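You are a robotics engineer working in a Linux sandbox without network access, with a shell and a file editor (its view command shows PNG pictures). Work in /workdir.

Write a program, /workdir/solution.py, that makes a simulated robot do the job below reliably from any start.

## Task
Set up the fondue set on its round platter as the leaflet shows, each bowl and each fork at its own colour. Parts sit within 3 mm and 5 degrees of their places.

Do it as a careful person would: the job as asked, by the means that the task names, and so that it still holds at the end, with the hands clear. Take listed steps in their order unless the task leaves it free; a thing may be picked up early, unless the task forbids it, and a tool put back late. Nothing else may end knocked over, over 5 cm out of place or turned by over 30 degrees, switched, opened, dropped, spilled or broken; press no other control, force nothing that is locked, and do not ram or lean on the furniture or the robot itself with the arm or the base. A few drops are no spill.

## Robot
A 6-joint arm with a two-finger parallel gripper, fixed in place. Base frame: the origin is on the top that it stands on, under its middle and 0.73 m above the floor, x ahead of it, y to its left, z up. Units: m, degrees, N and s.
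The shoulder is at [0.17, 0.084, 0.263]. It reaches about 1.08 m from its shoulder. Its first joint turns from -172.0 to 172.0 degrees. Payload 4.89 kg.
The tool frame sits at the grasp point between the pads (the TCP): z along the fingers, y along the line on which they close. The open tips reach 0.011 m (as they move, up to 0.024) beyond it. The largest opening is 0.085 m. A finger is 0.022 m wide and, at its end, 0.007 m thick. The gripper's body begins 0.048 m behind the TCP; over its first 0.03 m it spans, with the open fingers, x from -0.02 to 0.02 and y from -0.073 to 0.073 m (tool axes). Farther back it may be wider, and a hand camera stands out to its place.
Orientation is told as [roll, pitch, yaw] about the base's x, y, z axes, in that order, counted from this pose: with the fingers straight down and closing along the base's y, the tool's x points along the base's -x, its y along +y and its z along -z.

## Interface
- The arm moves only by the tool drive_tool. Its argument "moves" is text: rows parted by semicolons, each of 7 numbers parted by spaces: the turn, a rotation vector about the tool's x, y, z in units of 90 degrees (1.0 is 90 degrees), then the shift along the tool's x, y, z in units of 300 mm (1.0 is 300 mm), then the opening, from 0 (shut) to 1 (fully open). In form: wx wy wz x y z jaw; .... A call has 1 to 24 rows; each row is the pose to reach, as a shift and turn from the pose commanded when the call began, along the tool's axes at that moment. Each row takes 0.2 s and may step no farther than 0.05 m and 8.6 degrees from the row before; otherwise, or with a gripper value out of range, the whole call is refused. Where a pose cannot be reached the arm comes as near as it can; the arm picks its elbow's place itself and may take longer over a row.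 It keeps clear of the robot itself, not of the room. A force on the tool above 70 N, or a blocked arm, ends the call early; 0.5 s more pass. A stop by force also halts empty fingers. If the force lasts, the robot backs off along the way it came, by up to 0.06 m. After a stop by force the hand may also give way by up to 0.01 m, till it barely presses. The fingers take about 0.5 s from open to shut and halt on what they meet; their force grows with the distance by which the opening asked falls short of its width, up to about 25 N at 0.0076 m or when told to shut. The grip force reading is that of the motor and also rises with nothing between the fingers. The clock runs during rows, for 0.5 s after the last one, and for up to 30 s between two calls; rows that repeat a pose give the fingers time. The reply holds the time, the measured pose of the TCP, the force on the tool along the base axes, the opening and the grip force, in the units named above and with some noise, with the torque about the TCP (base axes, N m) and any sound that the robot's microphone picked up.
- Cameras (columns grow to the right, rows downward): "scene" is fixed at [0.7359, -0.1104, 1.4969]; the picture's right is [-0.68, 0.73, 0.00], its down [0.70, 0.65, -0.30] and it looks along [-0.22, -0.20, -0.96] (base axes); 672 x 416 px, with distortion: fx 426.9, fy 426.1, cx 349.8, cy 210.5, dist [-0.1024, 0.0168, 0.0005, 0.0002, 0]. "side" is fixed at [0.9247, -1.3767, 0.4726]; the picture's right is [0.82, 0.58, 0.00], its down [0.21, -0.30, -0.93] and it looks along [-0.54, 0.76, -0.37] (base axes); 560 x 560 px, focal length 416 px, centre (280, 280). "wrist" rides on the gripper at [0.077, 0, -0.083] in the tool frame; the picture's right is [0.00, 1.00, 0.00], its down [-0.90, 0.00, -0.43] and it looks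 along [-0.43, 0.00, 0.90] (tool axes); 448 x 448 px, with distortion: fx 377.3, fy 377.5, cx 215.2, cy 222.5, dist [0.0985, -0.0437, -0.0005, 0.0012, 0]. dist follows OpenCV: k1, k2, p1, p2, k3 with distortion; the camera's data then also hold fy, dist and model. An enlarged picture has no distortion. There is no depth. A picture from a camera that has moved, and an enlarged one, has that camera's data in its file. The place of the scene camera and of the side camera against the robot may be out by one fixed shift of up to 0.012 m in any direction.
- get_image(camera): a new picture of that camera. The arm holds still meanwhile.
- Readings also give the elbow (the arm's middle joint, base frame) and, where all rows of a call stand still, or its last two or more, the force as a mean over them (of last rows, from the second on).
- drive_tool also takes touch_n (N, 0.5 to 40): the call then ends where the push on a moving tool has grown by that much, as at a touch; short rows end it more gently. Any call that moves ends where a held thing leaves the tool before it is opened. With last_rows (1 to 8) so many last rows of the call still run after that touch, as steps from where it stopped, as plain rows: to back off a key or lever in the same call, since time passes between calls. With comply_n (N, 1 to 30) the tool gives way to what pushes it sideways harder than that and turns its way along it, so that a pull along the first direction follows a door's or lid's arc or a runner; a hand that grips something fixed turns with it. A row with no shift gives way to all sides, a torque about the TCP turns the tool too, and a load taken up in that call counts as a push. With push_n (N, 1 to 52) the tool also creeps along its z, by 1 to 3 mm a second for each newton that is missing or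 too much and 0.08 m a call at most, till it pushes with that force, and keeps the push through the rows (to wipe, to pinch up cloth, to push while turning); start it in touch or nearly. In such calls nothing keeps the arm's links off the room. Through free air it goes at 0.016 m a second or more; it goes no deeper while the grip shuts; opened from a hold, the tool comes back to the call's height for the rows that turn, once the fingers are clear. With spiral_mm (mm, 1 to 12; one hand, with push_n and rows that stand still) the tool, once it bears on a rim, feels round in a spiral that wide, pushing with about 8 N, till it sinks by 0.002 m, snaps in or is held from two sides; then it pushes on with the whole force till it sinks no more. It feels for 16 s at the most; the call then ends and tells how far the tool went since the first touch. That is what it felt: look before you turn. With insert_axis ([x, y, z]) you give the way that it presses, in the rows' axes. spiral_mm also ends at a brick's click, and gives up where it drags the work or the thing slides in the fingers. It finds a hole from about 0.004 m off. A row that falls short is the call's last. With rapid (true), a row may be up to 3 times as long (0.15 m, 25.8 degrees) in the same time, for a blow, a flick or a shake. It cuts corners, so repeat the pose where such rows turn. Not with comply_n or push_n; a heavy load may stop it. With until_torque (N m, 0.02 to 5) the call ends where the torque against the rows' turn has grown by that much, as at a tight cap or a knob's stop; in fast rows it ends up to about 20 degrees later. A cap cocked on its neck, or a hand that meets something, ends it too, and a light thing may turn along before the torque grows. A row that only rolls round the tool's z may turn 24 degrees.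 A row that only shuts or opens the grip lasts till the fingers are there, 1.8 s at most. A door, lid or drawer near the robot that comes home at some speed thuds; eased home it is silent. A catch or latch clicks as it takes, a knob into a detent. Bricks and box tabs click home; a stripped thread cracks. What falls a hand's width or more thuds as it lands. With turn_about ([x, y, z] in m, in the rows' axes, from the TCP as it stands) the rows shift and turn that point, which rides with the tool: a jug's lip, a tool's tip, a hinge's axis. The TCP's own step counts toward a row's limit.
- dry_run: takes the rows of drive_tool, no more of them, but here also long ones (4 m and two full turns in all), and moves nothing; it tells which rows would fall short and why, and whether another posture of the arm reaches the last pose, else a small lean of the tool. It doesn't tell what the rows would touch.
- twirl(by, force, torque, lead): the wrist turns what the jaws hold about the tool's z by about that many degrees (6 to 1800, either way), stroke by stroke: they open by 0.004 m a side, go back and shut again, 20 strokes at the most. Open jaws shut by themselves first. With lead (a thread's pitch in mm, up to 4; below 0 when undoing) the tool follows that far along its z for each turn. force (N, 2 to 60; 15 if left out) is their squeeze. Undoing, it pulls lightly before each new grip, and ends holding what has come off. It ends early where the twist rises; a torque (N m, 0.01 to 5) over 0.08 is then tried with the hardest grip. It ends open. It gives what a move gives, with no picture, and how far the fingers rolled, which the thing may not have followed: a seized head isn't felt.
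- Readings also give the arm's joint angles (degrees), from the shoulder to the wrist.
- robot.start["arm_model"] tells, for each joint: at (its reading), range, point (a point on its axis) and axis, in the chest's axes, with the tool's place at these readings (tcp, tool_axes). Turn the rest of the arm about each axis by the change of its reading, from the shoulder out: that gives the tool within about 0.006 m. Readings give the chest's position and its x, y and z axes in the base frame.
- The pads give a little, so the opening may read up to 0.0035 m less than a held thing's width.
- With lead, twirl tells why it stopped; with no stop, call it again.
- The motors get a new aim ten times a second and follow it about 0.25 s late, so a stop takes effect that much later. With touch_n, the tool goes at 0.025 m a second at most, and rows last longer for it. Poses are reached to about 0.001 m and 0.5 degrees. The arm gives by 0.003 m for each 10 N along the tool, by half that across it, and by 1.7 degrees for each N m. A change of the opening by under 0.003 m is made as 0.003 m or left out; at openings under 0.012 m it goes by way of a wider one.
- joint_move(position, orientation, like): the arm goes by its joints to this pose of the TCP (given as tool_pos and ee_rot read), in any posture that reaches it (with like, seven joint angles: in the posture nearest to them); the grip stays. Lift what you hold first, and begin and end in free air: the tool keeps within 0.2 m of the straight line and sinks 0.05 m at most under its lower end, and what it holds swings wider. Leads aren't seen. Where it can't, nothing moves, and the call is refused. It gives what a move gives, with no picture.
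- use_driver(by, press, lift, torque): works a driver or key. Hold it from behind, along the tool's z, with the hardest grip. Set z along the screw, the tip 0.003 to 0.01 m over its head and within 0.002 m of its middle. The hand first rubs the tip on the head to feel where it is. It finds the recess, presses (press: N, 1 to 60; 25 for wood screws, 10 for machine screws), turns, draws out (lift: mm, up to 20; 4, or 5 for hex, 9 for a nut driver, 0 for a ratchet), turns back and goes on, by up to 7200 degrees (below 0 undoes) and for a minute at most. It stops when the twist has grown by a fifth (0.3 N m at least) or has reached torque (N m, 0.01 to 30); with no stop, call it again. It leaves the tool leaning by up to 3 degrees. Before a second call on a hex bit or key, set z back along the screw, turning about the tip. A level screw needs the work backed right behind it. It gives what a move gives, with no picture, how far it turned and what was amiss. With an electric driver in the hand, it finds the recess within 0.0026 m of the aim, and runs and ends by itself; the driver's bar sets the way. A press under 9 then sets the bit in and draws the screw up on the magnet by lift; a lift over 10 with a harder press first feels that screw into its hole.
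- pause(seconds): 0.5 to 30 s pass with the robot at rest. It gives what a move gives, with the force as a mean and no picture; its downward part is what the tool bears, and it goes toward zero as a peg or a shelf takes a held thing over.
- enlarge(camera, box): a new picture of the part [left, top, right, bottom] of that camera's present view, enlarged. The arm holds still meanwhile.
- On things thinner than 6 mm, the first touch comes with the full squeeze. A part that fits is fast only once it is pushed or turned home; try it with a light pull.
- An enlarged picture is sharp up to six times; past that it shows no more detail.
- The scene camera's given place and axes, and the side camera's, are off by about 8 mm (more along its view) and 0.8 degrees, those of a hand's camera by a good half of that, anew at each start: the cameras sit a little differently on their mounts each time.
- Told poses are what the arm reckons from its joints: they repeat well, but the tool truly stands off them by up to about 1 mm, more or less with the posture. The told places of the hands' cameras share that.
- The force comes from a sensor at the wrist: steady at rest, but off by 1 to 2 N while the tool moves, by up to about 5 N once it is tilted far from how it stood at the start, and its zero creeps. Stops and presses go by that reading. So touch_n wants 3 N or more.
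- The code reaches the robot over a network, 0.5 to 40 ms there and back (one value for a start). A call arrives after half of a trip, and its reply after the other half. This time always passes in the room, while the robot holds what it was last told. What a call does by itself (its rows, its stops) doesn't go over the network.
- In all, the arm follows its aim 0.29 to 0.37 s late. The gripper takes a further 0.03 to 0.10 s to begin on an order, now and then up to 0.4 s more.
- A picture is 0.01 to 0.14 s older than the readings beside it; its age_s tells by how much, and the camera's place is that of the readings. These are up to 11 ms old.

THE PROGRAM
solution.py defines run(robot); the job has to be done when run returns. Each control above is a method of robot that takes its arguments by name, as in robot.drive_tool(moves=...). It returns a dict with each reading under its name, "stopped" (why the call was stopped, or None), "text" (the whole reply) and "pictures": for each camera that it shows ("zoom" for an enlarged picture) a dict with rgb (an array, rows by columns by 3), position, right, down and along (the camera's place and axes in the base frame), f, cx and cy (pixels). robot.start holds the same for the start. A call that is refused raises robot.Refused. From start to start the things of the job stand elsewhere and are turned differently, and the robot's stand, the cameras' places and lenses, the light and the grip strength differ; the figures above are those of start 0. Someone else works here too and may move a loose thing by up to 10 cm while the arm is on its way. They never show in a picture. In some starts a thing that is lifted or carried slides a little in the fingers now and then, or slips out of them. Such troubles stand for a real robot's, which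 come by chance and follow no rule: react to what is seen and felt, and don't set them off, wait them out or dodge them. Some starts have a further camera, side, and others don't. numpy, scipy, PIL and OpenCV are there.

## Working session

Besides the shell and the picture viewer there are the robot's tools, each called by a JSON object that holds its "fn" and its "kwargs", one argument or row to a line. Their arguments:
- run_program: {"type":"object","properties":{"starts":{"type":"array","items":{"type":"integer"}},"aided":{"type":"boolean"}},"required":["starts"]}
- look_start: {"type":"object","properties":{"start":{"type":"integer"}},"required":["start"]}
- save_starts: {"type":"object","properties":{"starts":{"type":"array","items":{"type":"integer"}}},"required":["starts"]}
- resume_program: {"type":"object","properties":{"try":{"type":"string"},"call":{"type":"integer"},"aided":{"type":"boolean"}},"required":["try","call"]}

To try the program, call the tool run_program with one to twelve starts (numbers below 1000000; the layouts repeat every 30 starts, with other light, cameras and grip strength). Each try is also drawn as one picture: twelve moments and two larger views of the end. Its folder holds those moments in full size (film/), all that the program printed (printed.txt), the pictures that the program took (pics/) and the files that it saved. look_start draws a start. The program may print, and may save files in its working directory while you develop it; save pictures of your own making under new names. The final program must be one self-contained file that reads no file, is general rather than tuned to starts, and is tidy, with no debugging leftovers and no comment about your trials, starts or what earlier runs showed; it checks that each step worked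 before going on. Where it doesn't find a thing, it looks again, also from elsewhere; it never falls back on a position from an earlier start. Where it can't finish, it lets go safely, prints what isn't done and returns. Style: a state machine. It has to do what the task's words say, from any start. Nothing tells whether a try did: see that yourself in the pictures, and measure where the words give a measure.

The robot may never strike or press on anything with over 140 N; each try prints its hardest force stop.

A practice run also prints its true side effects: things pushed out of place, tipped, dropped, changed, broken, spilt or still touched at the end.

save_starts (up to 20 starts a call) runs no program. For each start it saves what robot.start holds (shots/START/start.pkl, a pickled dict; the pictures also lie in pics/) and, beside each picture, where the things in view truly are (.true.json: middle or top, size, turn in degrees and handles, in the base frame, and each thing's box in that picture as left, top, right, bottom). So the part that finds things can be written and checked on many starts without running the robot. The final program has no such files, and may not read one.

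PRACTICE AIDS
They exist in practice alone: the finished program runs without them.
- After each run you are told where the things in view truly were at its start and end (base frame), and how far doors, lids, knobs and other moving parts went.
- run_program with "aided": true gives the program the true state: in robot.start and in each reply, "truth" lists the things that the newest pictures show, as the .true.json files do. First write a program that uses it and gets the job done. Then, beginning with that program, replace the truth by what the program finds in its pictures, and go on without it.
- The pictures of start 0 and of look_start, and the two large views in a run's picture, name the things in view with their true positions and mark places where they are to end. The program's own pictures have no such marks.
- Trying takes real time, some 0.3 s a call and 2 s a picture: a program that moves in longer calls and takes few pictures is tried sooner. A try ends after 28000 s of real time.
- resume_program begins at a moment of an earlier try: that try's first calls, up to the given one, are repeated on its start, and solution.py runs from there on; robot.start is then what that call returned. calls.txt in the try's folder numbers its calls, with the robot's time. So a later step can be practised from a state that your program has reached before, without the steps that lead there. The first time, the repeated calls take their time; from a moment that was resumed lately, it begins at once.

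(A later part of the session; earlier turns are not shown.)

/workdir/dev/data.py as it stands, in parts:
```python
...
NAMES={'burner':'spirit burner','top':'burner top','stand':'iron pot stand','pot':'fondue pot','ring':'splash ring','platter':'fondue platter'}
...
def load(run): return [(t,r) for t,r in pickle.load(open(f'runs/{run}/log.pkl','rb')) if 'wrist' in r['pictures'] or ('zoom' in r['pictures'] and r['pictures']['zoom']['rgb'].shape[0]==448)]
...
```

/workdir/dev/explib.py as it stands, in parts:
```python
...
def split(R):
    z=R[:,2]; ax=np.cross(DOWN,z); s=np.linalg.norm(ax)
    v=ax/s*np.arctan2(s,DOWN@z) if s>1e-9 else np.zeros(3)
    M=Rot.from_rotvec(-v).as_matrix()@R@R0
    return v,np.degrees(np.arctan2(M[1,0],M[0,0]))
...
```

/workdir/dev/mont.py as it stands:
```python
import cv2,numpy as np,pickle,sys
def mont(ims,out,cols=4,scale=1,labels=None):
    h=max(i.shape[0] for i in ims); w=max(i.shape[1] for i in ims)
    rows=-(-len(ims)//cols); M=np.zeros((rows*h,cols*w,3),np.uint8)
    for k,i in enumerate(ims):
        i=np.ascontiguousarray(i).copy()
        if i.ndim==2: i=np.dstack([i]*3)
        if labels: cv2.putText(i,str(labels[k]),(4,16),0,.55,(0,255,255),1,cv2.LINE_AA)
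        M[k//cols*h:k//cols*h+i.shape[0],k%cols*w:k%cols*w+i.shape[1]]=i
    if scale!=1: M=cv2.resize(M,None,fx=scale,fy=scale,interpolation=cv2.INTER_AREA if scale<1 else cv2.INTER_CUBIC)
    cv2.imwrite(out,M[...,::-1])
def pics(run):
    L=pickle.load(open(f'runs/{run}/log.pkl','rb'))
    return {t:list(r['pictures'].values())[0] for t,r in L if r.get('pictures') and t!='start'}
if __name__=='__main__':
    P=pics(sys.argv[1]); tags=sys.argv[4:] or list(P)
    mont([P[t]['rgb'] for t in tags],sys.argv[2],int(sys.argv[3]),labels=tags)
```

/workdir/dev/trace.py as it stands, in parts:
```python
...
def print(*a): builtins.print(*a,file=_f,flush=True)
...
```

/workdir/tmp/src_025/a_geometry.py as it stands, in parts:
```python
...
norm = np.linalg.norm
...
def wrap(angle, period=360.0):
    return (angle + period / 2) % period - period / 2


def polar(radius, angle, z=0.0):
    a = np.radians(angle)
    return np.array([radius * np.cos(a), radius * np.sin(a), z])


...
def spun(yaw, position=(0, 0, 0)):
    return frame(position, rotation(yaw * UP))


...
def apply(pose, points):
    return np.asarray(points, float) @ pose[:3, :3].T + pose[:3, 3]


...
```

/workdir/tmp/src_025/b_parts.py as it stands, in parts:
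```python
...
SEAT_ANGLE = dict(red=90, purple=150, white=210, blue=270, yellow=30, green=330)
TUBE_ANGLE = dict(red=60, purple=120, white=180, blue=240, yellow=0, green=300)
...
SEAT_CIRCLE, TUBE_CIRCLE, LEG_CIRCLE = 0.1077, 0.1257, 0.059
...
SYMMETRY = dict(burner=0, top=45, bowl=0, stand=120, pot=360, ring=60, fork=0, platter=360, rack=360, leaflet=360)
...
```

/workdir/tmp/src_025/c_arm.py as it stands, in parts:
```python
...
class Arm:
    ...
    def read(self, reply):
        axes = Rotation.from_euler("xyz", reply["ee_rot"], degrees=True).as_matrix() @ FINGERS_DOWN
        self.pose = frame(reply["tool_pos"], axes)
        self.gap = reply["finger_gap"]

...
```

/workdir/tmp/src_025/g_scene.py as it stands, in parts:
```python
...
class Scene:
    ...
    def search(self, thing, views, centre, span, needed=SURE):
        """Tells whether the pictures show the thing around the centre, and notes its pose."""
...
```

```bash
cd /workdir; cat src/g_scene.py; cat dev/trace.py; cat dev/build.py; cat dev/summ.py
```

```text
# ------------------------------------------------------------------ what is known of the table

SURE, LIKELY = 0.52, 0.40


def levelled(kind, pose):
    """The upright pose that has its top where the given one has."""
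    return spun(yaw_of(pose), top_of(kind, pose) - HEIGHT[kind] * UP)


def slid(pose, tool, x, z, roll, pitch):
    """A held part's pose after a shift along and a turn about the tool's axes."""
    return tool @ frame((x, 0, z), rotation([roll, pitch, 0])) @ inverse(tool) @ pose


def swung(pose, pivot, end, place):
    """A fork's pose after a swing about one point of its axis that brings another, its end, toward a place."""
    turn = rotation(swing(apply(pose, end) - apply(pose, pivot), place - apply(pose, pivot)))
    return frame(apply(pose, pivot), turn @ pose[:3, :3]) @ frame(-pivot)


def is_glossy(kind, pose, views):
    """Whether the inside shows sharp glints, as a glazed bowl does and the burner's wadding does not."""
    top, glints = top_of(kind, pose), []
    inside = np.vstack([circle(r, int(r / 0.0004) + 1, top - 0.004 * UP) for r in np.arange(0, 0.019, 0.002)])
    for view in views:
        pixels, seen = view.sight(inside)
        if seen.mean() > 0.8:
            grey, scale = view.rgb.astype(np.float32).mean(2), view.scale(top)
            fine, coarse = (cv2.GaussianBlur(grey, (0, 0), size * scale) for size in (0.0007, 0.002))
            detail = view.sample(fine - coarse, pixels[seen])
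            glints.append(detail.max() / (np.median(abs(detail)) + 1e-6))
    return bool(glints) and np.mean(glints) > 10


class Scene:
    """The things on the table, and how they are found and followed in pictures."""

    def __init__(self):
        self.platter, self.rack = Thing("platter"), Thing("rack")
        self.steps = [[Thing("burner")], [Thing("top")], [Thing("bowl", colour) for colour in SEAT_ANGLE],
                      [Thing("stand")], [Thing("pot")], [Thing("ring")],
                      [Thing("fork", colour) for colour in TUBE_ANGLE]]
        self.parts = [part for step in self.steps for part in step]
        self.things = [self.platter, self.rack, *self.parts]
        self.leaflet = np.zeros((0, 4))

    def of_kind(self, *kinds):
        return [part for part in self.parts if part.kind in kinds]

    def known(self, *skip):
        return [thing for thing in self.things if thing.pose is not None and thing not in skip]

    def space(self, *skip):
        return Space(np.vstack([self.leaflet] + [thing.balls() for thing in self.known(*skip)]))

    def others(self, thing):
        return [(other.kind, other.pose) for other in self.known(thing)]

    def goal(self, part):
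        return self.platter.pose @ part.place_on_platter()

    def shape(self, thing):
        if thing is not self.platter:
            return SHAPES[thing.kind]
        return platter_shape(tuple(bowl.colour for bowl in self.of_kind("bowl") if not bowl.placed),
                             not self.parts[0].placed)

    def tray_margin(self, point):
        """How far within the tray's edges the point lies."""
        x, y, _ = apply(inverse(self.rack.pose), point)
        return min(x - TRAY[0], TRAY[1] - x, y - TRAY[2], TRAY[3] - y)

    def is_over_platter(self, point):
        return self.platter.pose is not None and norm((point - self.platter.position)[:2]) < 0.14

    def level_under(self, point):
        """The height of what bears a part there; off the platter and tray, between the table's and a mat's."""
        if self.is_over_platter(point):
            return PLATTER_TOP
        return TRAY_TOP if self.tray_margin(point) > 0 else 0.003

    def borne_by(self, thing):
        if thing is self.platter:
            return [part for part in self.parts if part.placed]
        if thing is self.rack and thing.pose is not None:
            return [part for part in self.known(thing, self.platter) if self.tray_margin(part.position) > 0.008]
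        return []

    def put(self, thing, pose):
        """Notes a thing's pose; what it bears goes along with it."""
        for part in self.borne_by(thing):
            part.pose = pose @ inverse(thing.pose) @ part.pose
        thing.pose, thing.in_doubt, thing.looks = pose, False, 0

    def rate(self, thing, pose, views):
        """How well the pictures bear the pose out (0 to 1), and how much of the thing they show."""
        shape, others = self.shape(thing), self.others(thing)
        clear, share = match(shape, pose, views, others)
        return clear * min(1.0, 0.4 + colour_share(shape, thing.colour, pose, views, others)), share

    def examine(self, thing, guess, views, reach, any_yaw=False):
        """The thing's pose near the guess: upright, unless leaning clearly suits the pictures better."""
        kind, shape, others = thing.kind, self.shape(thing), self.others(thing)

        def fitted(pose, spread, reach):
            return fit(shape, pose, views, spread, reach, others, frame(top_of(kind, pose)))

        def clearness(pose):
            return match(shape, pose, views, others)[0]

        def evidence(pose):
            clear, share = match(shape, pose, views, others)
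            return (clear - 0.35) * share

        def with_best_yaw(pose, spread):
            yaws = range(0, SYMMETRY[kind], 3) if any_yaw else range(-14, 15, 2) if kind == "pot" else ()
            return fitted(max((pose @ spun(yaw) for yaw in yaws), key=evidence), spread, 0.0025) if yaws else pose

        if kind in ("platter", "rack", "leaflet"):
            flat = spun(yaw_of(guess), guess[:3, 3] * [1, 1, 0])
            return fitted(flat, [reach / 2, reach / 2, 3e-4, 0.02, 0.02, 300 * reach], reach)
        if kind == "fork":
            middle, cap = 0.05 * UP, FORK_LENGTH * UP
            places = sweep(SHAPES["cap"], thing.colour, [guess], views, 0.012 + reach, 0.001)[:3]
            poses = [guess] + [swung(guess, middle, cap, apply(place, cap)) for place in places]
            return max((fit(shape, pose, views, [0.0015, 0.0015, 0.001, 1, 1, 0.01], 0.0025, others, pose @ frame(cap))
                        for pose in poses), key=lambda pose: self.rate(thing, pose, views)[0])
        is_near = max(view.scale(guess[:3, 3]) for view in views) > 1300
        depth = 0.004 if is_near or kind in LARGE else 0.001
        level, lean = [reach, reach, depth, 0.1, 0.1, 3], [0.004, 0.004, depth, 8, 8, 3]
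        pose = with_best_yaw(fitted(levelled(kind, guess), level, reach), level)
        if self.tray_margin(pose[:3, 3]) > 0.03 and clearness(pose) > 0.55:
            return pose
        leaning = fitted(fitted(guess if tilt_of(guess) > 2 else pose, lean, 0.005), lean, 0.0025)
        if kind in LARGE and tilt_of(guess) > 2:
            as_before = fitted(guess, [0.002, 0.002, 0.001, 1, 1, 1], 0.0025)
            if clearness(as_before) > max(clearness(pose), clearness(leaning)) - 0.03 and not any_yaw:
                return as_before
        if is_near and kind not in LARGE and 0.4 < clearness(leaning) < 0.72:
            middle = frame(HEIGHT[kind] / 2 * UP)
            tipped = (pose @ middle @ frame(axes=rotation(polar(16, way))) @ inverse(middle) for way in (0, 90, 180, 270))
            leaning = max([leaning] + [fitted(fitted(start, lean, 0.005), lean, 0.0025) for start in tipped], key=clearness)
        if tilt_of(leaning) > 2:
            leaning = with_best_yaw(leaning, lean)
        gain = 0.025 if kind in LARGE or (is_near and kind != "burner") else 0.09
        return leaning if tilt_of(leaning) > 2 and clearness(leaning) > clearness(pose) + gain else pose

    def is_bare_seat(self, point, views):
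        """Whether one of the platter's seats lies under the point, with nothing in it."""
        seats = [self.platter.pose @ frame(polar(SEAT_CIRCLE, angle)) for angle in SEAT_ANGLE.values()]
        return any(norm((seat[:3, 3] - point)[:2]) < 0.025 and match(SHAPES["seat"], seat, views)[0] > 0.7
                   for seat in seats)

    def is_possible(self, thing, pose, views):
        """Whether the thing can be there: not sunk into what bears it, nor mistaken for something else."""
        middle = middle_of(thing.kind, pose)
        on_platter = thing in self.parts and self.is_over_platter(middle)
        if min(pose[2, 3], top_of(thing.kind, pose)[2]) < PLATTER_TOP * on_platter - 0.007:
            return False
        if on_platter and thing.kind in ("bowl", "burner") and tilt_of(pose) > 8 and self.is_bare_seat(middle, views):
            return False
        return all(norm(middle - other.middle) > 0.012 for other in self.known(thing)
                   if not other.in_doubt and {other.kind, thing.kind} != {"stand", "top"})

    def shows(self, thing, share):
        return share > (0.06 if thing is self.platter else 0.2)

    def is_in_sight(self, thing, views):
        return self.shows(thing, 0.8 * self.rate(thing, thing.pose, views)[1])

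    def follow(self, thing, views, reaches=(0.0035, 0.008)):
        """Tells whether the pictures show the thing near where it was, and notes its pose."""
        for reach in reaches:
            pose = self.examine(thing, thing.pose, views, reach)
            rating, share = self.rate(thing, pose, views)
            if rating > LIKELY and self.shows(thing, share) and self.is_possible(thing, pose, views):
                self.put(thing, pose)
                return True
        return False

    def sightings(self, thing, views, centre, span):
        """Places around the centre where the pictures show the thing, as (rating, pose), best first."""
        turn = dict(platter=6, rack=4, pot=12, stand=30, ring=20, top=15).get(thing.kind, 360)
        level = 0.0 if thing.kind in ("platter", "rack") else self.level_under(centre)
        guesses = [spun(yaw, (*centre[:2], level)) for yaw in range(0, SYMMETRY[thing.kind] or 360, turn)]
        tried, found = [], []
        for guess in sweep(self.shape(thing), thing.colour, guesses, views, span, 0.004):
            if len(tried) < 7 and all(norm(guess - other) > 0.012 for other in tried) and (
                    sum(norm(guess[:3, 3] - other[:3, 3]) < 0.03 for other in tried) < 3):
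                tried.append(guess)
                if thing in self.parts:
                    guess = shifted(guess, (self.level_under(guess[:3, 3]) - level) * UP)
                pose = self.examine(thing, guess, views, 0.008, any_yaw=True)
                rating, share = self.rate(thing, pose, views)
                if share > (0.8 if thing.kind == "pot" else 0.3) and self.is_possible(thing, pose, views):
                    found.append((rating, pose))
        return sorted(found, key=lambda entry: -entry[0])

    def search(self, thing, views, centre, span, needed=SURE):
        """Tells whether the pictures show the thing around the centre, and notes its pose."""
        for rating, pose in self.sightings(thing, views, centre, span):
            is_pale = thing.name in ("burner", "white bowl")
            if rating > needed and not (is_pale and is_glossy(thing.kind, pose, views) != (thing.kind == "bowl")):
                self.put(thing, pose)
                return True
        return False

    def search_rack(self, views):
        """Tells by their caps which fork stands in which slot; returns whether all were plain to see."""
        forks, shape = self.of_kind("fork"), SHAPES["fork"]
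        table = []
        for slot in SLOTS:
            poses = [self.rack.pose @ spun(90, (0, slot, TRAY_TOP)) @ frame(axes=rotation([lean, 0, 0]))
                     for lean in np.arange(-3, 3.1, 1)]
            pose = max(poses, key=lambda pose: match(shape, pose, views)[0])
            table.append((pose, [colour_share(shape, fork.colour, pose, views) for fork in forks]))
        shares = np.array([row for _, row in table])
        slots, chosen = linear_sum_assignment(-shares)
        for slot, index in zip(slots, chosen):
            self.put(forks[index], table[slot][0])
        return np.sort(shares[slots, chosen])[1] > 0.6

    def search_leaflet(self, views):
        """Looks for the leaflet, which faces the platter from somewhere; tells whether it was plain to see."""
        leaflet, best = Thing("leaflet"), SURE
        guesses = [spun(yaw, self.platter.position - polar(0.22, yaw)) for yaw in range(0, 360, 3)]
        for guess in sweep(SHAPES["leaflet"], None, guesses, views, 0.2, 0.008)[:30]:
            leaflet.pose = self.examine(leaflet, guess, views, 0.012)
            rating = self.rate(leaflet, leaflet.pose, views)[0]
            if rating > best:
                best, self.leaflet = rating, leaflet.balls()
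        return best > 0.7

    def free_spots(self, part, views):
        """Places on the bare table around the platter that are out of the tray's way, the nearest first."""
        space, spots = self.space(part), []
        for distance, bearing in itertools.product((0.2, 0.23, 0.26, 0.3), range(0, 360, 6)):
            spot = self.platter.position + polar(distance, bearing)
            if abs(apply(inverse(self.rack.pose), spot)[1]) < TRAY[3] + EXTENT[part.kind] or (
                    load_distance(SOLIDS[part.kind], space.points - spot) - space.radii).min() < 0.022:
                continue
            around = np.vstack([circle(EXTENT[part.kind], 24, spot), spot])
            bare = [view.sample(view.colour("table"), pixels).mean() / 255
                    for view in views for pixels, seen in [view.sight(around)] if seen.all()]
            if bare and np.median(bare) > 0.9:
                spots.append(spot)
        return [spun(yaw_of(part.pose), spot) for spot in sorted(spots, key=lambda spot: norm(spot - part.position))]

    def calibrate(self, camera, views):
        """Fits the camera's place on its mount to views of the platter, and its colours to the white seat."""
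        self.platter.pose = fit(self.shape(self.platter), self.platter.pose, views, [0.01, 0.01, 1e-4, 0.01, 0.01, 2],
                                0.012, camera=camera)
        seat = apply(self.platter.pose, circle(0.012, 12, polar(SEAT_CIRCLE, SEAT_ANGLE["white"], 0.024)))
        whites = np.vstack([view.sample(view.rgb, pixels)[seen] for view in views for pixels, seen in [view.sight(seat)]])
        whites = sorted(whites[whites.min(1) > 0.7 * whites.max(1)].tolist(), key=sum)
        if len(whites) >= 12:
            white = np.median(whites[:len(whites) // 3], 0)
            camera.balance = white.mean() / white
            for view in views:
                view.maps.clear()

    def in_hand(self, part, view):
        """The held part's pose near the one expected, and how well the picture bears it out."""
        shape, tool, others = SHAPES[part.kind], view.tool, self.others(part)

        def clearest(poses):
            return max(poses, key=lambda pose: match(shape, pose, [view])[0])

        if part.kind == "pot":
            rolled = (slid(part.pose, tool, 0, 0, roll, 0) for roll in range(-9, 10, 3))
            found = [clearest(fit(shape, pose, [view], [0.002, 0.002, 0.002, 2, 2, 1.5], 0.0035, (), tool)
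                              for pose in rolled)]
        else:
            found = [part.pose] + [fit(shape, part.pose, [view], spread, reach, others, tool) for spread, reach in (
                ([0.001, 0.001, 0.001, 0.5, 1, 0.7], 0.0025), ([0.004, 0.002, 0.005, 2, 6, 3], 0.008))]
        if part.kind == "stand":
            found[1] = clearest(fit(shape, part.pose @ spun(yaw), [view], [0.001, 0.001, 0.003, 0.5, 1, 0.7], 0.0025,
                                    others, tool) for yaw in (0, -2, 2, -4, 4, -6, 6))
        ratings = [self.rate(part, pose, [view])[0] - doubt for pose, doubt in zip(found, (0, 0.02, 0.09))]
        return found[np.argmax(ratings)], max(ratings)

    def fork_in_hand(self, fork, view, tip):
        """The same for a fork: its handle tells how deep it sits, a close-up of its tip how it has swung."""
        handle, tines, held = SHAPES["handle"], SHAPES["tines"], 0.22 * UP
        found = [fit(handle, fork.pose @ frame(-depth * UP), [view], [0.001, 0.001, 0.002, 0.01, 1, 0.01], 0.0025, (),
                     view.tool) for depth in (0, 0.004, 0.008, 0.012)]
        pose = found[np.argmax(np.array([match(handle, pose, [view])[0] for pose in found]) + [0.15, 0, 0, 0])]
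        flat = pose @ spun(azimuth(pose[:3, :3].T @ view.tool[:3, 1]))
        places = sweep(tines, None, [flat @ spun(yaw) for yaw in range(-30, 31, 15)], [tip], 0.018, 0.0004)[:4]
        found = [fit(SHAPES["fork"], swung(frame(pose[:3, 3], place[:3, :3]), held, 0 * UP, place[:3, 3]), [view, tip],
                     [0.0005, 0.0005, 0.0005, 0.3, 0.3, 8], 0.0012, (), view.tool) for place in places]
        return max(((pose, match(tines, pose, [tip])[0]) for pose in found), key=lambda entry: entry[1])

    def search_hand(self, part, view):
        """The pose of a held part that has slid farther in the fingers."""
        shape = SHAPES[part.kind]
        if part.kind == "fork":
            poses = (slid(part.pose, view.tool, 0, 0, 0, pitch) for pitch in np.arange(-20, 20, 0.25))
            return max(poses, key=lambda pose: match(shape, pose, [view])[0])
        if part.kind in ("stand", "pot"):
            slides = itertools.product((0,), (0, 0.008), range(-30, 31, 10), range(-16, 17, 8))
        else:
            slides = itertools.product((-0.006, 0, 0.006), (0, 0.006, 0.012), (0,), range(-24, 25, 8))
        poses = (fit(shape, slid(part.pose, view.tool, *slide), [view], [0.003, 0.001, 0.003, 2, 4, 3], 0.005, (),
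                     view.tool) for slide in slides)
        return max(poses, key=lambda pose: self.rate(part, pose, [view])[0])


# ---- development tracing (not part of the final program)
import pickle,time,builtins,traceback
_f=open('trace.txt','w')
def print(*a): builtins.print(*a,file=_f,flush=True)
np.set_printoptions(suppress=True,linewidth=200)
NAMES={'burner':'spirit burner','top':'burner top','stand':'iron pot stand','pot':'fondue pot','ring':'splash ring','platter':'fondue platter'}
TH=dict(burner=.03,top=.023,bowl=.036,stand=.088,pot=.085,ring=.028,fork=.23,platter=.082)
def tname(t): return NAMES.get(t.kind) or (f'{t.colour} sauce bowl' if t.kind=='bowl' else f'{t.colour} fondue fork')
class Spy:
    def __init__(s,r): s.r=r; s.start=r.start; s.Refused=r.Refused; s.log=[]; s.truth={}; s.tag=''; s.n=0; s.job=None; s.t=0; s.states=[]
    def __getattr__(s,n):
        def f(**k):
            rep=getattr(s.r,n)(**k); s.n+=1; s.t=rep.get('time_s',s.t)
            for t in rep.get('truth',[]): s.truth[t['name']]=t
            if rep.get('pictures'): s.log.append((f'{s.n}_{s.tag}',dict(rep,tool=s.job.arm.pose,gap=s.job.arm.gap)))
            if rep['stopped'] and 'as much as was asked' not in rep['stopped']: print('   STOP',s.n,rep['stopped'][:100],rep.get('force'),rep.get('tool_pos'),rep.get('finger_gap'))
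            for k in rep:
                if 'heard' in k or 'leant' in k or 'out of reach' in k: print('   NOTE',s.n,k,str(rep[k])[:100])
            return rep
        return f
def terr(r,t):
    q=r.truth.get(tname(t))
    if q is None or t.pose is None: return ''
    sym=SYMMETRY[t.kind]
    return f"[vs truth {((apply(t.pose,[.048*(t.kind=='pot'),0,TH[t.kind]/2])-q['centre'])*1000).round(1)} y{wrap(yaw_of(t.pose)-q['yaw'],sym) if sym else 0:.1f} t{q['tilt']}]"
def snapshot(job):
    d={k:v for k,v in job.__dict__.items() if k not in('step','robot','arm','scene','camera','part','rack_views','platter_views','part_views')}
    return pickle.dumps(dict(job=d,things=[dict(t.__dict__) for t in job.scene.things],leaflet=job.scene.leaflet,camera=dict(job.camera.__dict__),part=job.part and job.part.name,aim=job.arm.aim,opening=job.arm.opening,nviews=(len(job.rack_views),len(job.platter_views))))
def restore(job,blob):
    d=pickle.loads(blob); job.__dict__.update(d['job']); job.scene.leaflet=d['leaflet']; job.camera.__dict__.update(d['camera']); job.arm.aim=d['aim']; job.arm.opening=d['opening']
    for t,q in zip(job.scene.things,d['things']):
        t.__dict__.update(q)
        if t.name==d['part']: job.part=t
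    v=job.picture(); job.rack_views=[v]*d['nviews'][0]; job.platter_views=[v]*d['nviews'][1]
RESUME=None
def run(robot):
    r=Spy(robot); job=r.job=Job(r); step=job.step
    def traced(state):
        r.tag=(job.part.name+'_' if job.part else '')+state.name; n0=r.n; c0=time.process_time(); r.states.append((r.n,state.name,snapshot(job)))
        nxt=step(state); p=job.part; s=''
        if p is not None and p.pose is not None and state.name not in('SURVEY',):
            s=f"{p.name} {(p.position*1000).round(1)} t{tilt_of(p.pose):.1f} gap {job.arm.gap*1000:.1f} {terr(r,p)}"
            if state.name in('LOWER','CHECK') and job.spot is None: s+=f" err {(job.errors(p)*[1000,1000,1,1]).round(1)} placed {p.placed}"
            if state.name in('APPROACH','CARRY'): l,y=lean_and_yaw(job.arm.aim); s+=f" lean {l[:2].round()} yaw {y:.0f}"
        if state.name in('SURVEY','CALIBRATE'): s='doubt: '+', '.join(t.name for t in job.scene.things if t.in_doubt)
        if state.name=='CALIBRATE': s+=f" cam {(job.camera.error[:3]*1000).round(1)} {np.degrees(job.camera.error[3:]).round(2)} leaflet {len(job.scene.leaflet)} {terr(r,job.scene.platter)}"
        if 'RACK' in state.name and job.scene.rack.pose is not None: s=f"rack {(job.scene.rack.position*1000).round()} yaw {yaw_of(job.scene.rack.pose):.1f} pulled {job.pulled:.3f}"
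        print(f"{n0:4d} {state.name:9s} cpu{time.process_time()-c0:4.1f} {s}")
        return nxt
    job.step=traced
    try:
        if RESUME:
            r.n=RESUME[0]; restore(job,RESUME[2]); state=State[RESUME[1]]
            while state is not State.DONE and r.n<RESUME[0]+RESUME[3]: state=job.step(state)
        else: job.run()
    except Exception: print(traceback.format_exc()); builtins.print(traceback.format_exc()[-600:])
    finally:
        pickle.dump(r.log,open('log.pkl','wb')); pickle.dump(r.states,open('states.pkl','wb'))
        builtins.print('undone:',[p.name for p in job.scene.parts if not p.placed],'setbacks',job.setbacks,'calls',r.n,'t',r.t)
import sys,glob
"""build.py [extra files...] : concatenates src/*.py (+ extra) into solution.py"""
args=sys.argv[1:]
src=sorted(glob.glob('src/*.py'))
if args and args[0].startswith('-'):
    src=[s for s in src if s[4] in args[0][1:]]; args=args[1:]
open('solution.py','w').write(''.join(open(f).read() for f in src+args))
"""summ.py RUNPREFIX [maxlines]: setbacks, notes and unplaced checks with context"""
import sys,glob,re
for f in sorted(glob.glob(f'runs/{sys.argv[1]}*/trace.txt')):
    L=open(f).read().split('\n'); out=[]; 
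    for i,l in enumerate(L):
        if re.match(r'[A-Za-z_]+[: ]',l) and 'is set up' not in l or 'NOTE' in l or 'STOP' in l or ('CHECK' in l and 'placed False' in l) or 'TURN_POT' in l:
            n=next((m.group(1) for k in L[i:] if (m:=re.match(r' *(\d+) ',k))),'')
            out.append(f"{n if not l[:1] in ' 0123456789' else ''} {l.strip()[:170]}")
    print('==',f.split('/')[1],len(out)); print('\n'.join(out[:int(sys.argv[2]) if len(sys.argv)>2 else 14]))
```

```bash
cd /workdir; ls runs | tail -15; ls runs/025_start91 runs/025_start91/film; cat runs/025_start91/printed.txt | head -30; du -sh runs; df -h . | tail -1
```

```text
024_start88
024_start89
024_start90
025_start100
025_start117
025_start137
025_start91
025_start92
025_start93
025_start94
025_start95
025_start96
025_start97
025_start98
025_start99
runs/025_start91:
calls.txt
film
film.png
log.pkl
pics
printed.txt
solution.py
states.pkl
trace.txt

runs/025_start91/film:
00_0s.png
01_27s.png
02_92s.png
03_119s.png
04_151s.png
05_191s.png
06_258s.png
07_322s.png
08_401s.png
09_495s.png
10_615s.png
11_755s.png
undone: [] setbacks 2 calls 531 t 754.8
10G	runs
/dev/vda        252G   13G   70G  15% /
```

```bash
cd /workdir; cat dev/data.py; tail -60 runs/025_start92/trace.txt
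```

```text
import pickle,glob,sys,time
sys.path.insert(0,'dev')
for f in sorted(glob.glob('src/[a-g]_*.py')): exec(compile(open(f).read(),f,'exec'))
from mont import mont
np.set_printoptions(suppress=True,precision=2,linewidth=160)
NAMES={'burner':'spirit burner','top':'burner top','stand':'iron pot stand','pot':'fondue pot','ring':'splash ring','platter':'fondue platter'}
TH=dict(burner=.03,top=.023,bowl=.036,stand=.088,pot=.085,ring=.028,fork=.23,platter=.082)
RUNS=['014_start16']+[f'016_start{s}' for s in (31,32,35,38,39,44)]
def load(run): return [(t,r) for t,r in pickle.load(open(f'runs/{run}/log.pkl','rb')) if 'wrist' in r['pictures'] or ('zoom' in r['pictures'] and r['pictures']['zoom']['rgb'].shape[0]==448)]
def mkview(r,cam):
    p=list(r['pictures'].values())[0]
    if cam.mount is None: cam.mount=inverse(r['tool'])@told_pose(p)
    return View(p,r['gap'],cam)
def truth(r,name):
    kind=name.split()[-1]; n=NAMES.get(kind) or name.replace(' bowl',' sauce bowl').replace(' fork',' fondue fork')
    for q in r['truth']:
        if q['name']==n: return spun(q['yaw'],q['centre'])@frame([-.048*(kind=="pot"),0,-TH[kind]/2]),q['tilt']
    return None,None
def draw(v,items,k=2,box=None):
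    im=cv2.resize(v.rgb,None,fx=k,fy=k,interpolation=cv2.INTER_CUBIC)
    for shape,pose,*o in items:
        for u in (v.edges(shape,pose,*o)[1]+.5)*k-.5: cv2.circle(im,tuple(int(round(a*16)) for a in u),16,(0,255,255),-1,cv2.LINE_AA,4)
    return im
def loadcam(run):
    c=Camera(None); c.error=pickle.load(open('tmp/cams.pkl','rb'))[run]; return c
def scene_at(run,call,state=None):
    c=[s for s in pickle.load(open(f'runs/{run}/states.pkl','rb')) if s[0]<=call and state in(None,s[1])][-1]; d=pickle.loads(c[2])
    S=Scene(); S.leaflet=d['leaflet']; cam=Camera(None); cam.__dict__.update(d['camera'])
    for t,q in zip(S.things,d['things']): t.__dict__.update(q)
    return S,cam,{t.name:t for t in S.things},d
_L={}
def pics(run,a,b=None):
    if run not in _L: _L.clear(); _L[run]=pickle.load(open(f'runs/{run}/log.pkl','rb'))
    return [(t,r) for t,r in _L[run] if a<=int(t.split('_')[0])<=(b or a)]
def views(run,cam,a,b=None): return [mkview(r,cam) for t,r in pics(run,a,b)]
 334 APPROACH  cpu 0.3 yellow fork [388.5 -50.7   7.9] t0.0 gap 24.8 [vs truth [ 0.5 -1.7 -0.1] y0.0 t1] lean [ 1. 15.] yaw -3
 337 RECOVER   cpu 0.0 yellow fork [388.5 -50.7   7.9] t0.0 gap 24.8 [vs truth [ 0.5 -1.7 -0.1] y0.0 t1]
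 341 SURVEY    cpu 0.4 doubt: 
 345 SURVEY    cpu 0.0 doubt: 
 345 CHOOSE    cpu 0.3 red fork [ 383.2 -170.7    8. ] t0.0 gap 24.8 [vs truth [-2.8 -0.7  0. ] y0.0 t1]
 345 APPROACH  cpu 0.2 red fork [ 380.3 -170.     8. ] t1.9 gap 24.8 [vs truth [-1.8 -0.1 -0.1] y0.0 t1] lean [ 1. 15.] yaw -3
 348 GRASP     cpu 0.1 red fork [ 380.3 -170.     8. ] t1.9 gap 12.6 [vs truth [-1.8 -0.1 -0.1] y0.0 t1]
 352 LIFT      cpu 0.2 red fork [ 381.7 -170.9   82.7] t1.6 gap 12.6 [vs truth [-1.2 -0.9 -0.3] y0.0 t1]
 355 CARRY     cpu 0.6 red fork [ 148.  -411.6  102. ] t0.3 gap 12.6 [vs truth [-1.1 -0.1  0. ] y0.0 t0] lean [ 1. 15.] yaw -3
 360 INSERT    cpu 0.3 red fork [ 147.8 -412.8   22. ] t0.0 gap 12.6 [vs truth [ 0.8 -0.8  0. ] y0.0 t1]
 367 RELEASE   cpu 0.0 red fork [ 147.8 -412.8   22. ] t0.0 gap 24.8 [vs truth [ 0.8 -0.8  0. ] y0.0 t1]
 369 CHECK     cpu 0.3 red fork [ 145.8 -412.4   22. ] t0.4 gap 24.8 [vs truth [-2.  -0.4 -0.1] y0.0 t1] err [2.7 0.1 0.4 0. ] placed True
 370 CHOOSE    cpu 0.3 white fork [ 385.  -130.7    8. ] t0.0 gap 24.8 [vs truth [-3.  -0.7  0. ] y0.0 t1]
 370 APPROACH  cpu 0.2 white fork [ 382.  -129.9    8.2] t1.9 gap 24.8 [vs truth [-2.2 -0.   0.1] y0.0 t1] lean [ 1. 15.] yaw -3
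 373 GRASP     cpu 0.1 white fork [ 382.  -129.9    8.2] t1.9 gap 12.6 [vs truth [-2.2 -0.   0.1] y0.0 t1]
 377 LIFT      cpu 0.2 white fork [ 383.5 -130.1   83. ] t1.5 gap 12.6 [vs truth [-1.4 -0.4 -0. ] y0.0 t1]
 380 CARRY     cpu 0.8 white fork [ 245.3 -607.9  102.6] t0.2 gap 12.6 [vs truth [-1.7 -0.5  0.6] y0.0 t0] lean [ 1. 15.] yaw -3
 385 INSERT    cpu 0.3 white fork [ 245.3 -608.3   22. ] t0.0 gap 12.6 [vs truth [ 1.3 -0.3 -0. ] y0.0 t1]
 392 RELEASE   cpu 0.0 white fork [ 245.3 -608.3   22. ] t0.0 gap 24.8 [vs truth [ 1.3 -0.3 -0. ] y0.0 t1]
 394 CHECK     cpu 0.3 white fork [ 243.5 -608.1   21.9] t0.5 gap 24.8 [vs truth [-1.5  0.1 -0.1] y0.0 t1] err [2.6 0.  0.5 0. ] placed True
 395 CHOOSE    cpu 0.3 purple fork [ 381.4 -210.6    8. ] t0.0 gap 24.8 
 395 APPROACH  cpu 0.3 purple fork [ 378.  -210.7    8.1] t2.0 gap 24.8  lean [ 1. 15.] yaw -3
 398 GRASP     cpu 0.1 purple fork [ 378.  -210.7    8.1] t2.0 gap 12.6 
 402 LIFT      cpu 0.2 purple fork [ 380.  -210.9   83.3] t1.5 gap 12.6 
 405 CARRY     cpu 0.7 purple fork [ 140.7 -538.4  101.8] t0.2 gap 12.6  lean [ 1. 15.] yaw -3
 410 INSERT    cpu 0.3 purple fork [ 139.8 -538.6   21.9] t0.0 gap 12.6 
 417 RELEASE   cpu 0.0 purple fork [ 139.8 -538.6   21.9] t0.0 gap 24.8 
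 419 CHECK     cpu 0.3 purple fork [ 138.4 -538.6   21.9] t0.5 gap 24.8  err [3.  0.  0.5 0. ] placed True
 420 CHOOSE    cpu 0.2 green fork [ 379.7 -250.6    8. ] t0.0 gap 24.8 [vs truth [-2.3 -0.6  0. ] y0.0 t1]
 420 APPROACH  cpu 0.3 green fork [ 378.6 -251.3    8.3] t1.3 gap 24.8 [vs truth [-0.7 -0.9  0.3] y0.0 t1] lean [-0.  0.] yaw -3
 423 GRASP     cpu 0.1 green fork [ 378.6 -251.3    8.3] t1.3 gap 12.6 [vs truth [-0.7 -0.9  0.3] y0.0 t1]
 427 LIFT      cpu 0.2 green fork [ 378.4 -250.7   83.5] t1.4 gap 12.6 [vs truth [-0.8 -0.6  0.5] y0.0 t1]
 430 CARRY     cpu 0.6 green fork [ 363.3 -426.5  101.8] t0.4 gap 12.6 [vs truth [-1.9 -0.6 -0.2] y0.0 t0] lean [-0. -0.] yaw -2
 435 INSERT    cpu 0.3 green fork [ 365.5 -426.6   22. ] t0.0 gap 12.6 [vs truth [ 1.5 -0.6 -0. ] y0.0 t1]
 442 RELEASE   cpu 0.0 green fork [ 365.5 -426.6   22. ] t0.0 gap 24.8 [vs truth [ 1.5 -0.6 -0. ] y0.0 t1]
 444 CHECK     cpu 0.3 green fork [ 365.  -426.4   21.9] t0.9 gap 24.8 [vs truth [-0.8 -0.2 -0.1] y0.0 t1] err [2.6 0.1 0.9 0. ] placed True
 445 CHOOSE    cpu 0.1 blue fork [386.8 -90.8   8. ] t1.0 gap 24.8 [vs truth [-1.2 -1.7 -0. ] y0.0 t1]
 445 APPROACH  cpu 0.2 blue fork [385.9 -89.4   7.9] t0.9 gap 24.8 [vs truth [-1.8 -0.5 -0.1] y0.0 t1] lean [ 1. 14.] yaw -3
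 448 GRASP     cpu 0.0 blue fork [385.9 -89.4   7.9] t0.9 gap 12.6 [vs truth [-1.8 -0.5 -0.1] y0.0 t1]
 452 LIFT      cpu 0.2 blue fork [387.2 -89.7  82.5] t1.1 gap 12.6 [vs truth [-1.  -0.5  0.5] y0.0 t1]
 455 CARRY     cpu 0.6 blue fork [ 357.9 -552.7  102.4] t0.1 gap 12.6 [vs truth [-1.4 -0.6  0.4] y0.0 t0] lean [ 1. 15.] yaw -3
 460 INSERT    cpu 0.3 blue fork [ 358.1 -552.3   21.9] t0.0 gap 12.6 [vs truth [ 1.1 -0.3 -0.1] y0.0 t1]
 467 RELEASE   cpu 0.0 blue fork [ 358.1 -552.3   21.9] t0.0 gap 24.8 [vs truth [ 1.1 -0.3 -0.1] y0.0 t1]
 469 CHECK     cpu 0.3 blue fork [ 356.4 -551.8   21.9] t0.5 gap 24.8 [vs truth [-1.5 -0.1 -0.1] y0.0 t1] err [2.6 0.1 0.5 0. ] placed True
 470 CHOOSE    cpu 0.1 yellow fork [388.6 -49.2   8.2] t1.1 gap 24.8 [vs truth [-1.5 -0.7  0.2] y0.0 t1]
 470 APPROACH  cpu 0.3 yellow fork [388.5 -50.2   8. ] t1.1 gap 24.8 [vs truth [-1.7 -0.9  0. ] y0.0 t1] lean [ 0. -1.] yaw -3
 473 GRASP     cpu 0.1 yellow fork [388.5 -50.2   8. ] t1.1 gap 12.6 [vs truth [-1.7  0.1  0. ] y0.0 t1]
 477 LIFT      cpu 0.2 yellow fork [388.5 -50.8  84.5] t1.0 gap 12.6 [vs truth [-1.5 -0.3  1.5] y0.0 t1]
 480 CARRY     cpu 0.6 yellow fork [ 262.2 -357.7   99.1] t0.5 gap 12.6 [vs truth [-0.9 -0.6  0.1] y0.0 t1] lean [ 0. -0.] yaw -4
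 485 INSERT    cpu 0.3 yellow fork [ 261. -357.   22.] t0.0 gap 12.6 [vs truth [ 1.  0. -0.] y0.0 t1]
 492 RELEASE   cpu 0.0 yellow fork [ 261. -357.   22.] t0.0 gap 24.8 [vs truth [ 2.  0. -0.] y0.0 t1]
 494 CHECK     cpu 0.3 yellow fork [ 259.1 -358.5   22. ] t0.7 gap 24.8 [vs truth [-1.2 -0.9  0. ] y0.0 t1] err [3.2 0.  0.7 0. ] placed True
 495 CHOOSE    cpu 0.0 
 495 SURVEY    cpu 3.4 doubt: white bowl
 499 SURVEY    cpu 0.3 doubt: 
 503 SURVEY    cpu 0.0 doubt: 
 503 CHOOSE    cpu 0.0 
 503 RETURN_RACK cpu 0.3 rack [ 194. -142.    0.] yaw -2.4 pulled -0.005
The fondue set is set up.
 514 FINISH    cpu 0.0 
```

```bash
cd /workdir; cat > dev/endtruth.py <<'E'
exec(open('dev/data.py').read())
import os
for run in sorted(glob.glob(f'runs/{sys.argv[1]}*')):
    L=pickle.load(open(run+'/log.pkl','rb')); T={}
    for t,r in L:
        for q in r.get('truth',[]): T[q['name']]=q
    P=T['fondue platter']; pp=spun(P['yaw'],np.array(P['centre'])*[1,1,0]); s=os.path.basename(run)+' '
    for c,a in TUBE_ANGLE.items():
        q=T.get(f'{c} fondue fork')
        if q: s+=f"{norm((np.array(q['centre'])-apply(pp,polar(TUBE_CIRCLE,a)))[:2])*1000:.1f}/t{q['tilt']} "
    s+=' | bowls '
    for c,a in SEAT_ANGLE.items():
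        q=T.get(f'{c} sauce bowl')
        if q: s+=f"{norm((np.array(q['centre'])-apply(pp,polar(SEAT_CIRCLE,a)))[:2])*1000:.1f} "
    s+=' | '
    for k in NAMES:
        q=T.get(NAMES[k])
        if q and k!='platter':
            c=np.array(q['centre'])-polar(.048*(k=='pot'),q['yaw'])
            s+=f"{k} {norm((c-pp[:3,3])[:2])*1000:.1f} y{wrap(q['yaw']-P['yaw']+30*(k=='pot'),SYMMETRY[k] or 1):.0f} "
    print(s)
print(q)
E
python3 dev/endtruth.py 025; python3 -c "
import json;d=json.load(open('/workdir/shots/0/pics/'+sorted(f for f in __import__('os').listdir('/workdir/shots/0/pics') if 'true' in f)[0]));print(json.dumps(d)[:1500])"
```

```text
025_start100 3.2/t1 2.4/t1 2.0/t0 3.7/t1 2.6/t1  | bowls 0.7 0.7 0.4 0.3 0.6  | burner 1.0 y0 top 1.0 y0 stand 1.0 y0 pot 1.5 y0 ring 0.0 y0 
025_start117 3.1/t1 4.0/t2 3.1/t1 446.6/t90 3.0/t1  | bowls 1.0 1.1 1.0 0.3 1.3  | burner 1.0 y0 top 0.0 y0 stand 1.0 y0 pot 0.7 y-1 ring 1.0 y0 
025_start137 3.0/t1 3.0/t1 2.0/t1 2.5/t1 1.5/t1  | bowls 1.7 0.8 0.6 1.8 1.1  | burner 1.0 y0 top 1.0 y0 stand 1.4 y0 pot 0.8 y-1 ring 1.0 y-1 
025_start91 3.1/t1 1.0/t1 1.2/t1 3.0/t1 3.1/t1  | bowls 1.2 1.7 2.4 0.3 0.7  | burner 1.0 y0 top 0.0 y1 stand 1.0 y0 pot 0.4 y0 ring 0.0 y0 
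025_start92 2.8/t1 1.4/t1 1.2/t1 3.8/t1 3.1/t1  | bowls 1.6 0.8 1.6 0.8 0.7  | burner 0.0 y0 top 0.0 y1 stand 1.0 y1 pot 0.3 y1 ring 0.0 y1 
025_start93 3.2/t1 4.2/t1 2.9/t1 3.1/t1 2.8/t1  | bowls 0.9 1.5 0.3 0.8 0.8  | burner 0.0 y0 top 1.0 y0 stand 0.0 y0 pot 1.6 y0 ring 1.4 y-1 
025_start94 3.5/t1 1.7/t1 1.6/t1 4.4/t1 3.1/t1  | bowls 1.8 1.7 0.4 1.2 0.3  | burner 1.4 y0 top 1.0 y1 stand 1.0 y0 pot 1.4 y1 ring 1.4 y0 
025_start95 3.1/t1 4.3/t2 4.3/t2 4.8/t2 5.0/t2  | bowls 1.6 2.0 0.8 2.0 0.4  | burner 0.0 y0 top 0.0 y0 stand 1.0 y0 pot 0.8 y0 ring 0.0 y0 
025_start96 3.3/t1 2.0/t1 2.0/t1 4.1/t1 2.9/t1  | bowls 1.2 1.2 1.0 0.7 0.3  | burner 1.0 y0 top 0.0 y1 stand 1.0 y0 pot 1.7 y1 ring 0.0 y1 
025_start97 3.6/t1 2.5/t1 2.5/t1 3.6/t1 3.1/t1  | bowls 0.8 1.1 0.8 1.0 0.5  | burner 1.0 y0 top 0.0 y0 stand 1.4 y0 pot 0.3 y0 ring 0.0 y1 
025_start98 3.2/t1 1.4/t1 2.0/t1 2.7/t1 1.6/t0  | bowls 0.7 1.0 0.4 0.3 0.4  | burner 0.0 y0 top 1.0 y0 stand 1.0 y0 pot 1.4 y1 ring 1.0 y0 
025_start99 3.1/t1 3.1/t1 3.1/t1 2.1/t1 2.0/t1  | bowls 0.7 0.8 0.5 0.3 0.6  | burner 0.0 y0 top 1.0 y0 stand 1.0 y0 pot 0.9 y0 ring 1.4 y0 
{'name': 'fondue platter', 'centre': [0.308, -0.43, 0.041], 'size': [0.29, 0.29, 0.082], 'yaw': 95.0, 'tilt': 0, 'foot_top_z': [0.0, 0.082]}
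{"time_s": 0.0, "things": [{"name": "fondue platter", "centre": [0.288, -0.479, 0.041], "size": [0.29, 0.29, 0.082], "yaw": 90.0, "tilt": 0, "foot_top_z": [0.0, 0.082], "box": [321, 145, 395, 220]}, {"name": "spirit burner", "centre": [0.443, -0.263, 0.023], "size": [0.058, 0.058, 0.03], "yaw": 90.0, "tilt": 0, "foot_top_z": [0.008, 0.038], "box": [364, 241, 381, 259]}, {"name": "burner top", "centre": [0.355, -0.263, 0.02], "size": [0.06, 0.06, 0.023], "yaw": 90.0, "tilt": 0, "foot_top_z": [0.008, 0.031], "box": [380, 224, 397, 241]}, {"name": "iron pot stand", "centre": [0.417, -0.749, 0.052], "size": [0.132, 0.132, 0.088], "yaw": 99.0, "tilt": 0, "foot_top_z": [0.008, 0.096], "box": [258, 135, 295, 170]}, {"name": "fondue pot", "centre": [0.181, -0.881, 0.049], "size": [0.24, 0.14, 0.085], "yaw": -97.0, "tilt": 8, "foot_top_z": [-0.005, 0.102], "box": [277, 72, 324, 122]}, {"name": "splash ring", "centre": [0.468, -0.934, 0.022], "size": [0.128, 0.128, 0.028], "yaw": -90.0, "tilt": 7, "foot_top_z": [-0.003, 0.047], "box": [221, 125, 253, 155]}, {"name": "red sauce bowl", "centre": [0.355, -0.111, 0.026], "size": [0.058, 0.058, 0.036], "yaw": 90.0, "tilt": 0, "foot_top_z": [0.008, 0.044], "box": [413, 251, 431, 269]}, {"name": "red fondue fork", "centre": [0.247, -0.17, 0.123], "size": [0.012, 0.012, 0.23], "yaw": 90.0, "tilt": 0, "foot_top_z": [0.008, 0.238], "box": [430, 207, 442, 225]}, {"name": "yellow sauce bowl", "centre": [0.518, -0.206, 0.018], "size": [0.058, 0.058
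```

View /workdir/runs/025_start92/film.png

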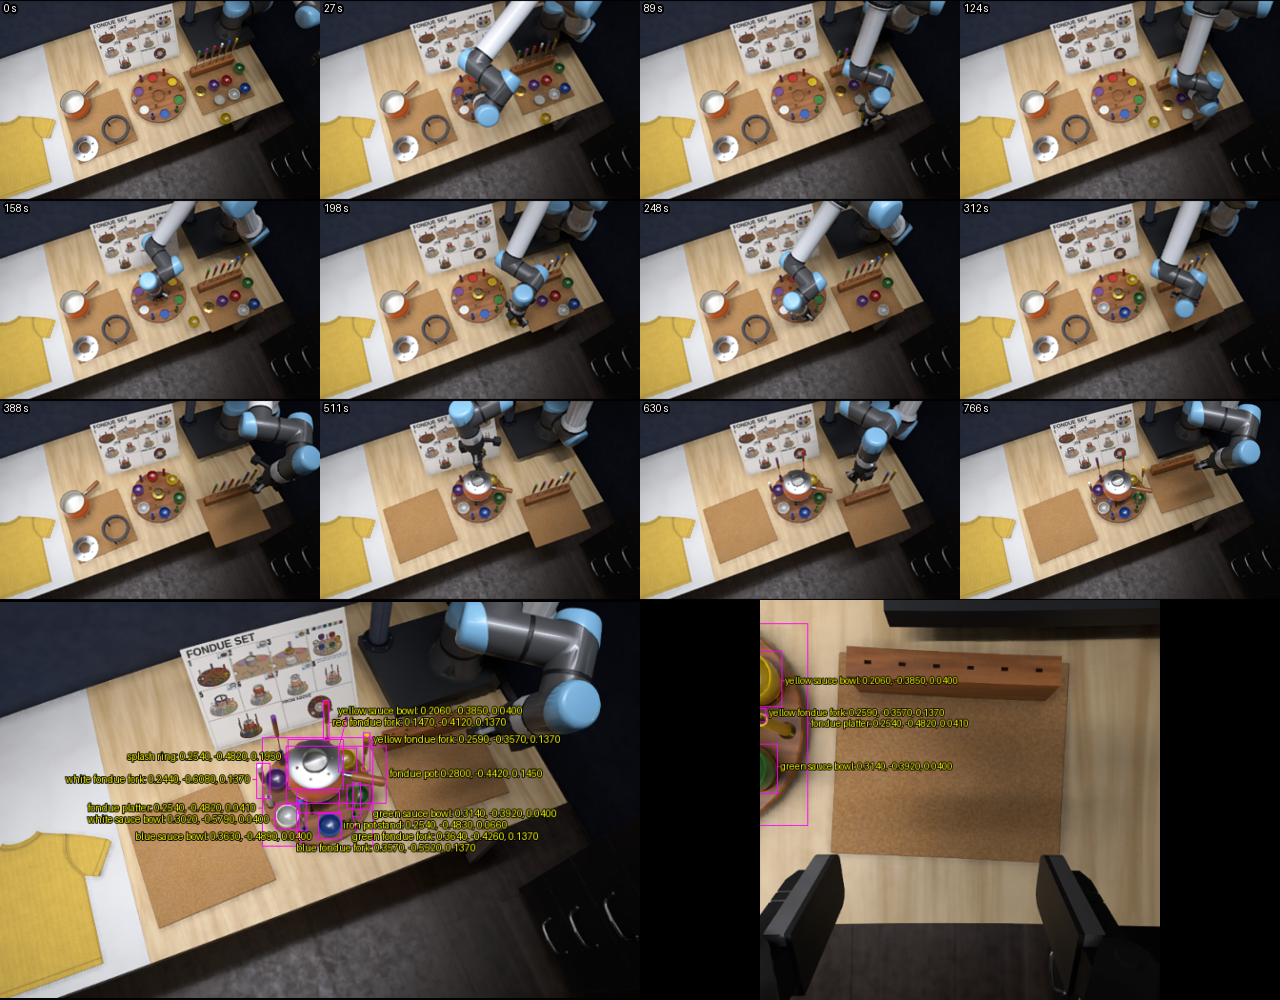

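```bash
cd /workdir; grep -h -E "CARRY.*fork|INSERT|CHECK.*fork" runs/025_start95/trace.txt | cut -c1-170; echo; cat > tmp/ft.py <<'E'
import re,glob,collections
C=collections.Counter()
for f in sorted(glob.glob('runs/02[45]*/trace.txt')):
    L=open(f).read().split('\n')
    for i,l in enumerate(L):
        if ' INSERT ' in l and i+2<len(L) and ' CHECK ' in L[i+2] and 'truth' in l:
            a=re.search(r' t(\d+)\]',l).group(1); b=re.search(r' t(\d+)\]',L[i+2]).group(1); C[a,b]+=1
print(sorted(C.items()))
E
python3 tmp/ft.py
```

```text
 346 CARRY     cpu 0.4 yellow fork [ 308.5 -359.1  101.8] t0.1 gap 12.5 [vs truth [ 0.7 -1.   0.8] y0.0 t0] lean [-3. 15.] yaw 11
 351 INSERT    cpu 0.3 yellow fork [ 309.8 -359.2   22.1] t0.0 gap 12.5 [vs truth [ 2.8 -1.2  0.1] y0.0 t1]
 360 CHECK     cpu 0.3 yellow fork [ 306.8 -359.3   21.8] t0.7 gap 25.3 [vs truth [-0.6 -1.1 -0.2] y0.0 t1] err [3.5 0.2 0.7 0. ] placed True
 371 CARRY     cpu 0.7 purple fork [ 189.3 -541.   101.3] t0.1 gap 12.5  lean [-3. 15.] yaw 11
 376 INSERT    cpu 0.3 purple fork [ 188.5 -540.7   22. ] t0.0 gap 12.5 
 385 CHECK     cpu 1.0 purple fork [ 188.5 -541.3   22. ] t2.8 gap 25.3  err [5.5 0.  2.8 0. ] placed False
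 400 CARRY     cpu 0.7 green fork [ 413.1 -429.5  101.4] t0.2 gap 12.5 [vs truth [ 0.5 -0.6  0.4] y0.0 t0] lean [-0.  0.] yaw 14
 405 INSERT    cpu 0.4 green fork [ 414.9 -428.8   22. ] t0.0 gap 12.5 [vs truth [ 2.9 -0.8 -0. ] y0.0 t1]
 414 CHECK     cpu 1.1 green fork [ 414.7 -429.    22.1] t2.3 gap 25.3 [vs truth [ 1.1 -1.7  0. ] y0.0 t2] err [4.9 0.1 2.3 0. ] placed True
 429 CARRY     cpu 0.6 purple fork [ 190.5 -541.7  102.3] t0.3 gap 12.5  lean [-0.  0.] yaw 12
 434 INSERT    cpu 0.4 purple fork [ 188.7 -541.2   21.9] t0.0 gap 12.5 
 443 CHECK     cpu 0.3 purple fork [ 188.6 -541.    22.1] t2.2 gap 25.3  err [4.3 0.1 2.2 0. ] placed True
 454 CARRY     cpu 0.6 white fork [ 293.2 -611.   100.7] t0.1 gap 12.5 [vs truth [ 0.4 -1.   0.7] y0.0 t0] lean [-3. 15.] yaw 12
 459 INSERT    cpu 0.3 white fork [ 293.7 -610.6   22. ] t0.0 gap 12.5 [vs truth [ 3.7 -0.6 -0. ] y0.0 t1]
 468 CHECK     cpu 1.2 white fork [ 293.  -610.7   22.3] t2.1 gap 25.3 [vs truth [ 0.7 -1.5  0.2] y0.0 t2] err [4.8 0.4 2.1 0. ] placed True
 483 CARRY     cpu 0.6 blue fork [ 405.2 -555.   101.9] t0.2 gap 12.5 [vs truth [ 0.5 -1.7 -0.1] y0.0 t0] lean [-0.  0.] yaw 11
 488 INSERT    cpu 0.3 blue fork [ 406.5 -554.8   22. ] t0.0 gap 12.5 [vs truth [ 3.5 -0.8 -0. ] y0.0 t1]
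 497 CHECK     cpu 1.2 blue fork [ 406.3 -553.9   22.2] t2.3 gap 25.3 [vs truth [ 0.8 -0.6  0.1] y0.0 t2] err [4.7 0.2 2.3 0. ] placed True
 512 CARRY     cpu 0.6 red fork [ 196.8 -416.1  100.7] t0.1 gap 12.5 [vs truth [ 0.6 -1.   0.7] y0.0 t0] lean [ 0. -0.] yaw 8
 517 INSERT    cpu 0.3 red fork [ 196.5 -415.4   22. ] t0.0 gap 12.5 [vs truth [ 2.5 -1.4  0. ] y0.0 t1]
 526 CHECK     cpu 0.3 red fork [ 194.2 -414.8   21.4] t0.1 gap 25.3 [vs truth [-0.1 -0.9 -0.6] y0.0 t1] err [2.7 0.7 0.1 0. ] placed True

[(('0', '0'), 1), (('0', '1'), 1), (('0', '5'), 1), (('1', '1'), 95), (('1', '2'), 5), (('1', '4'), 1), (('1', '5'), 1)]
```

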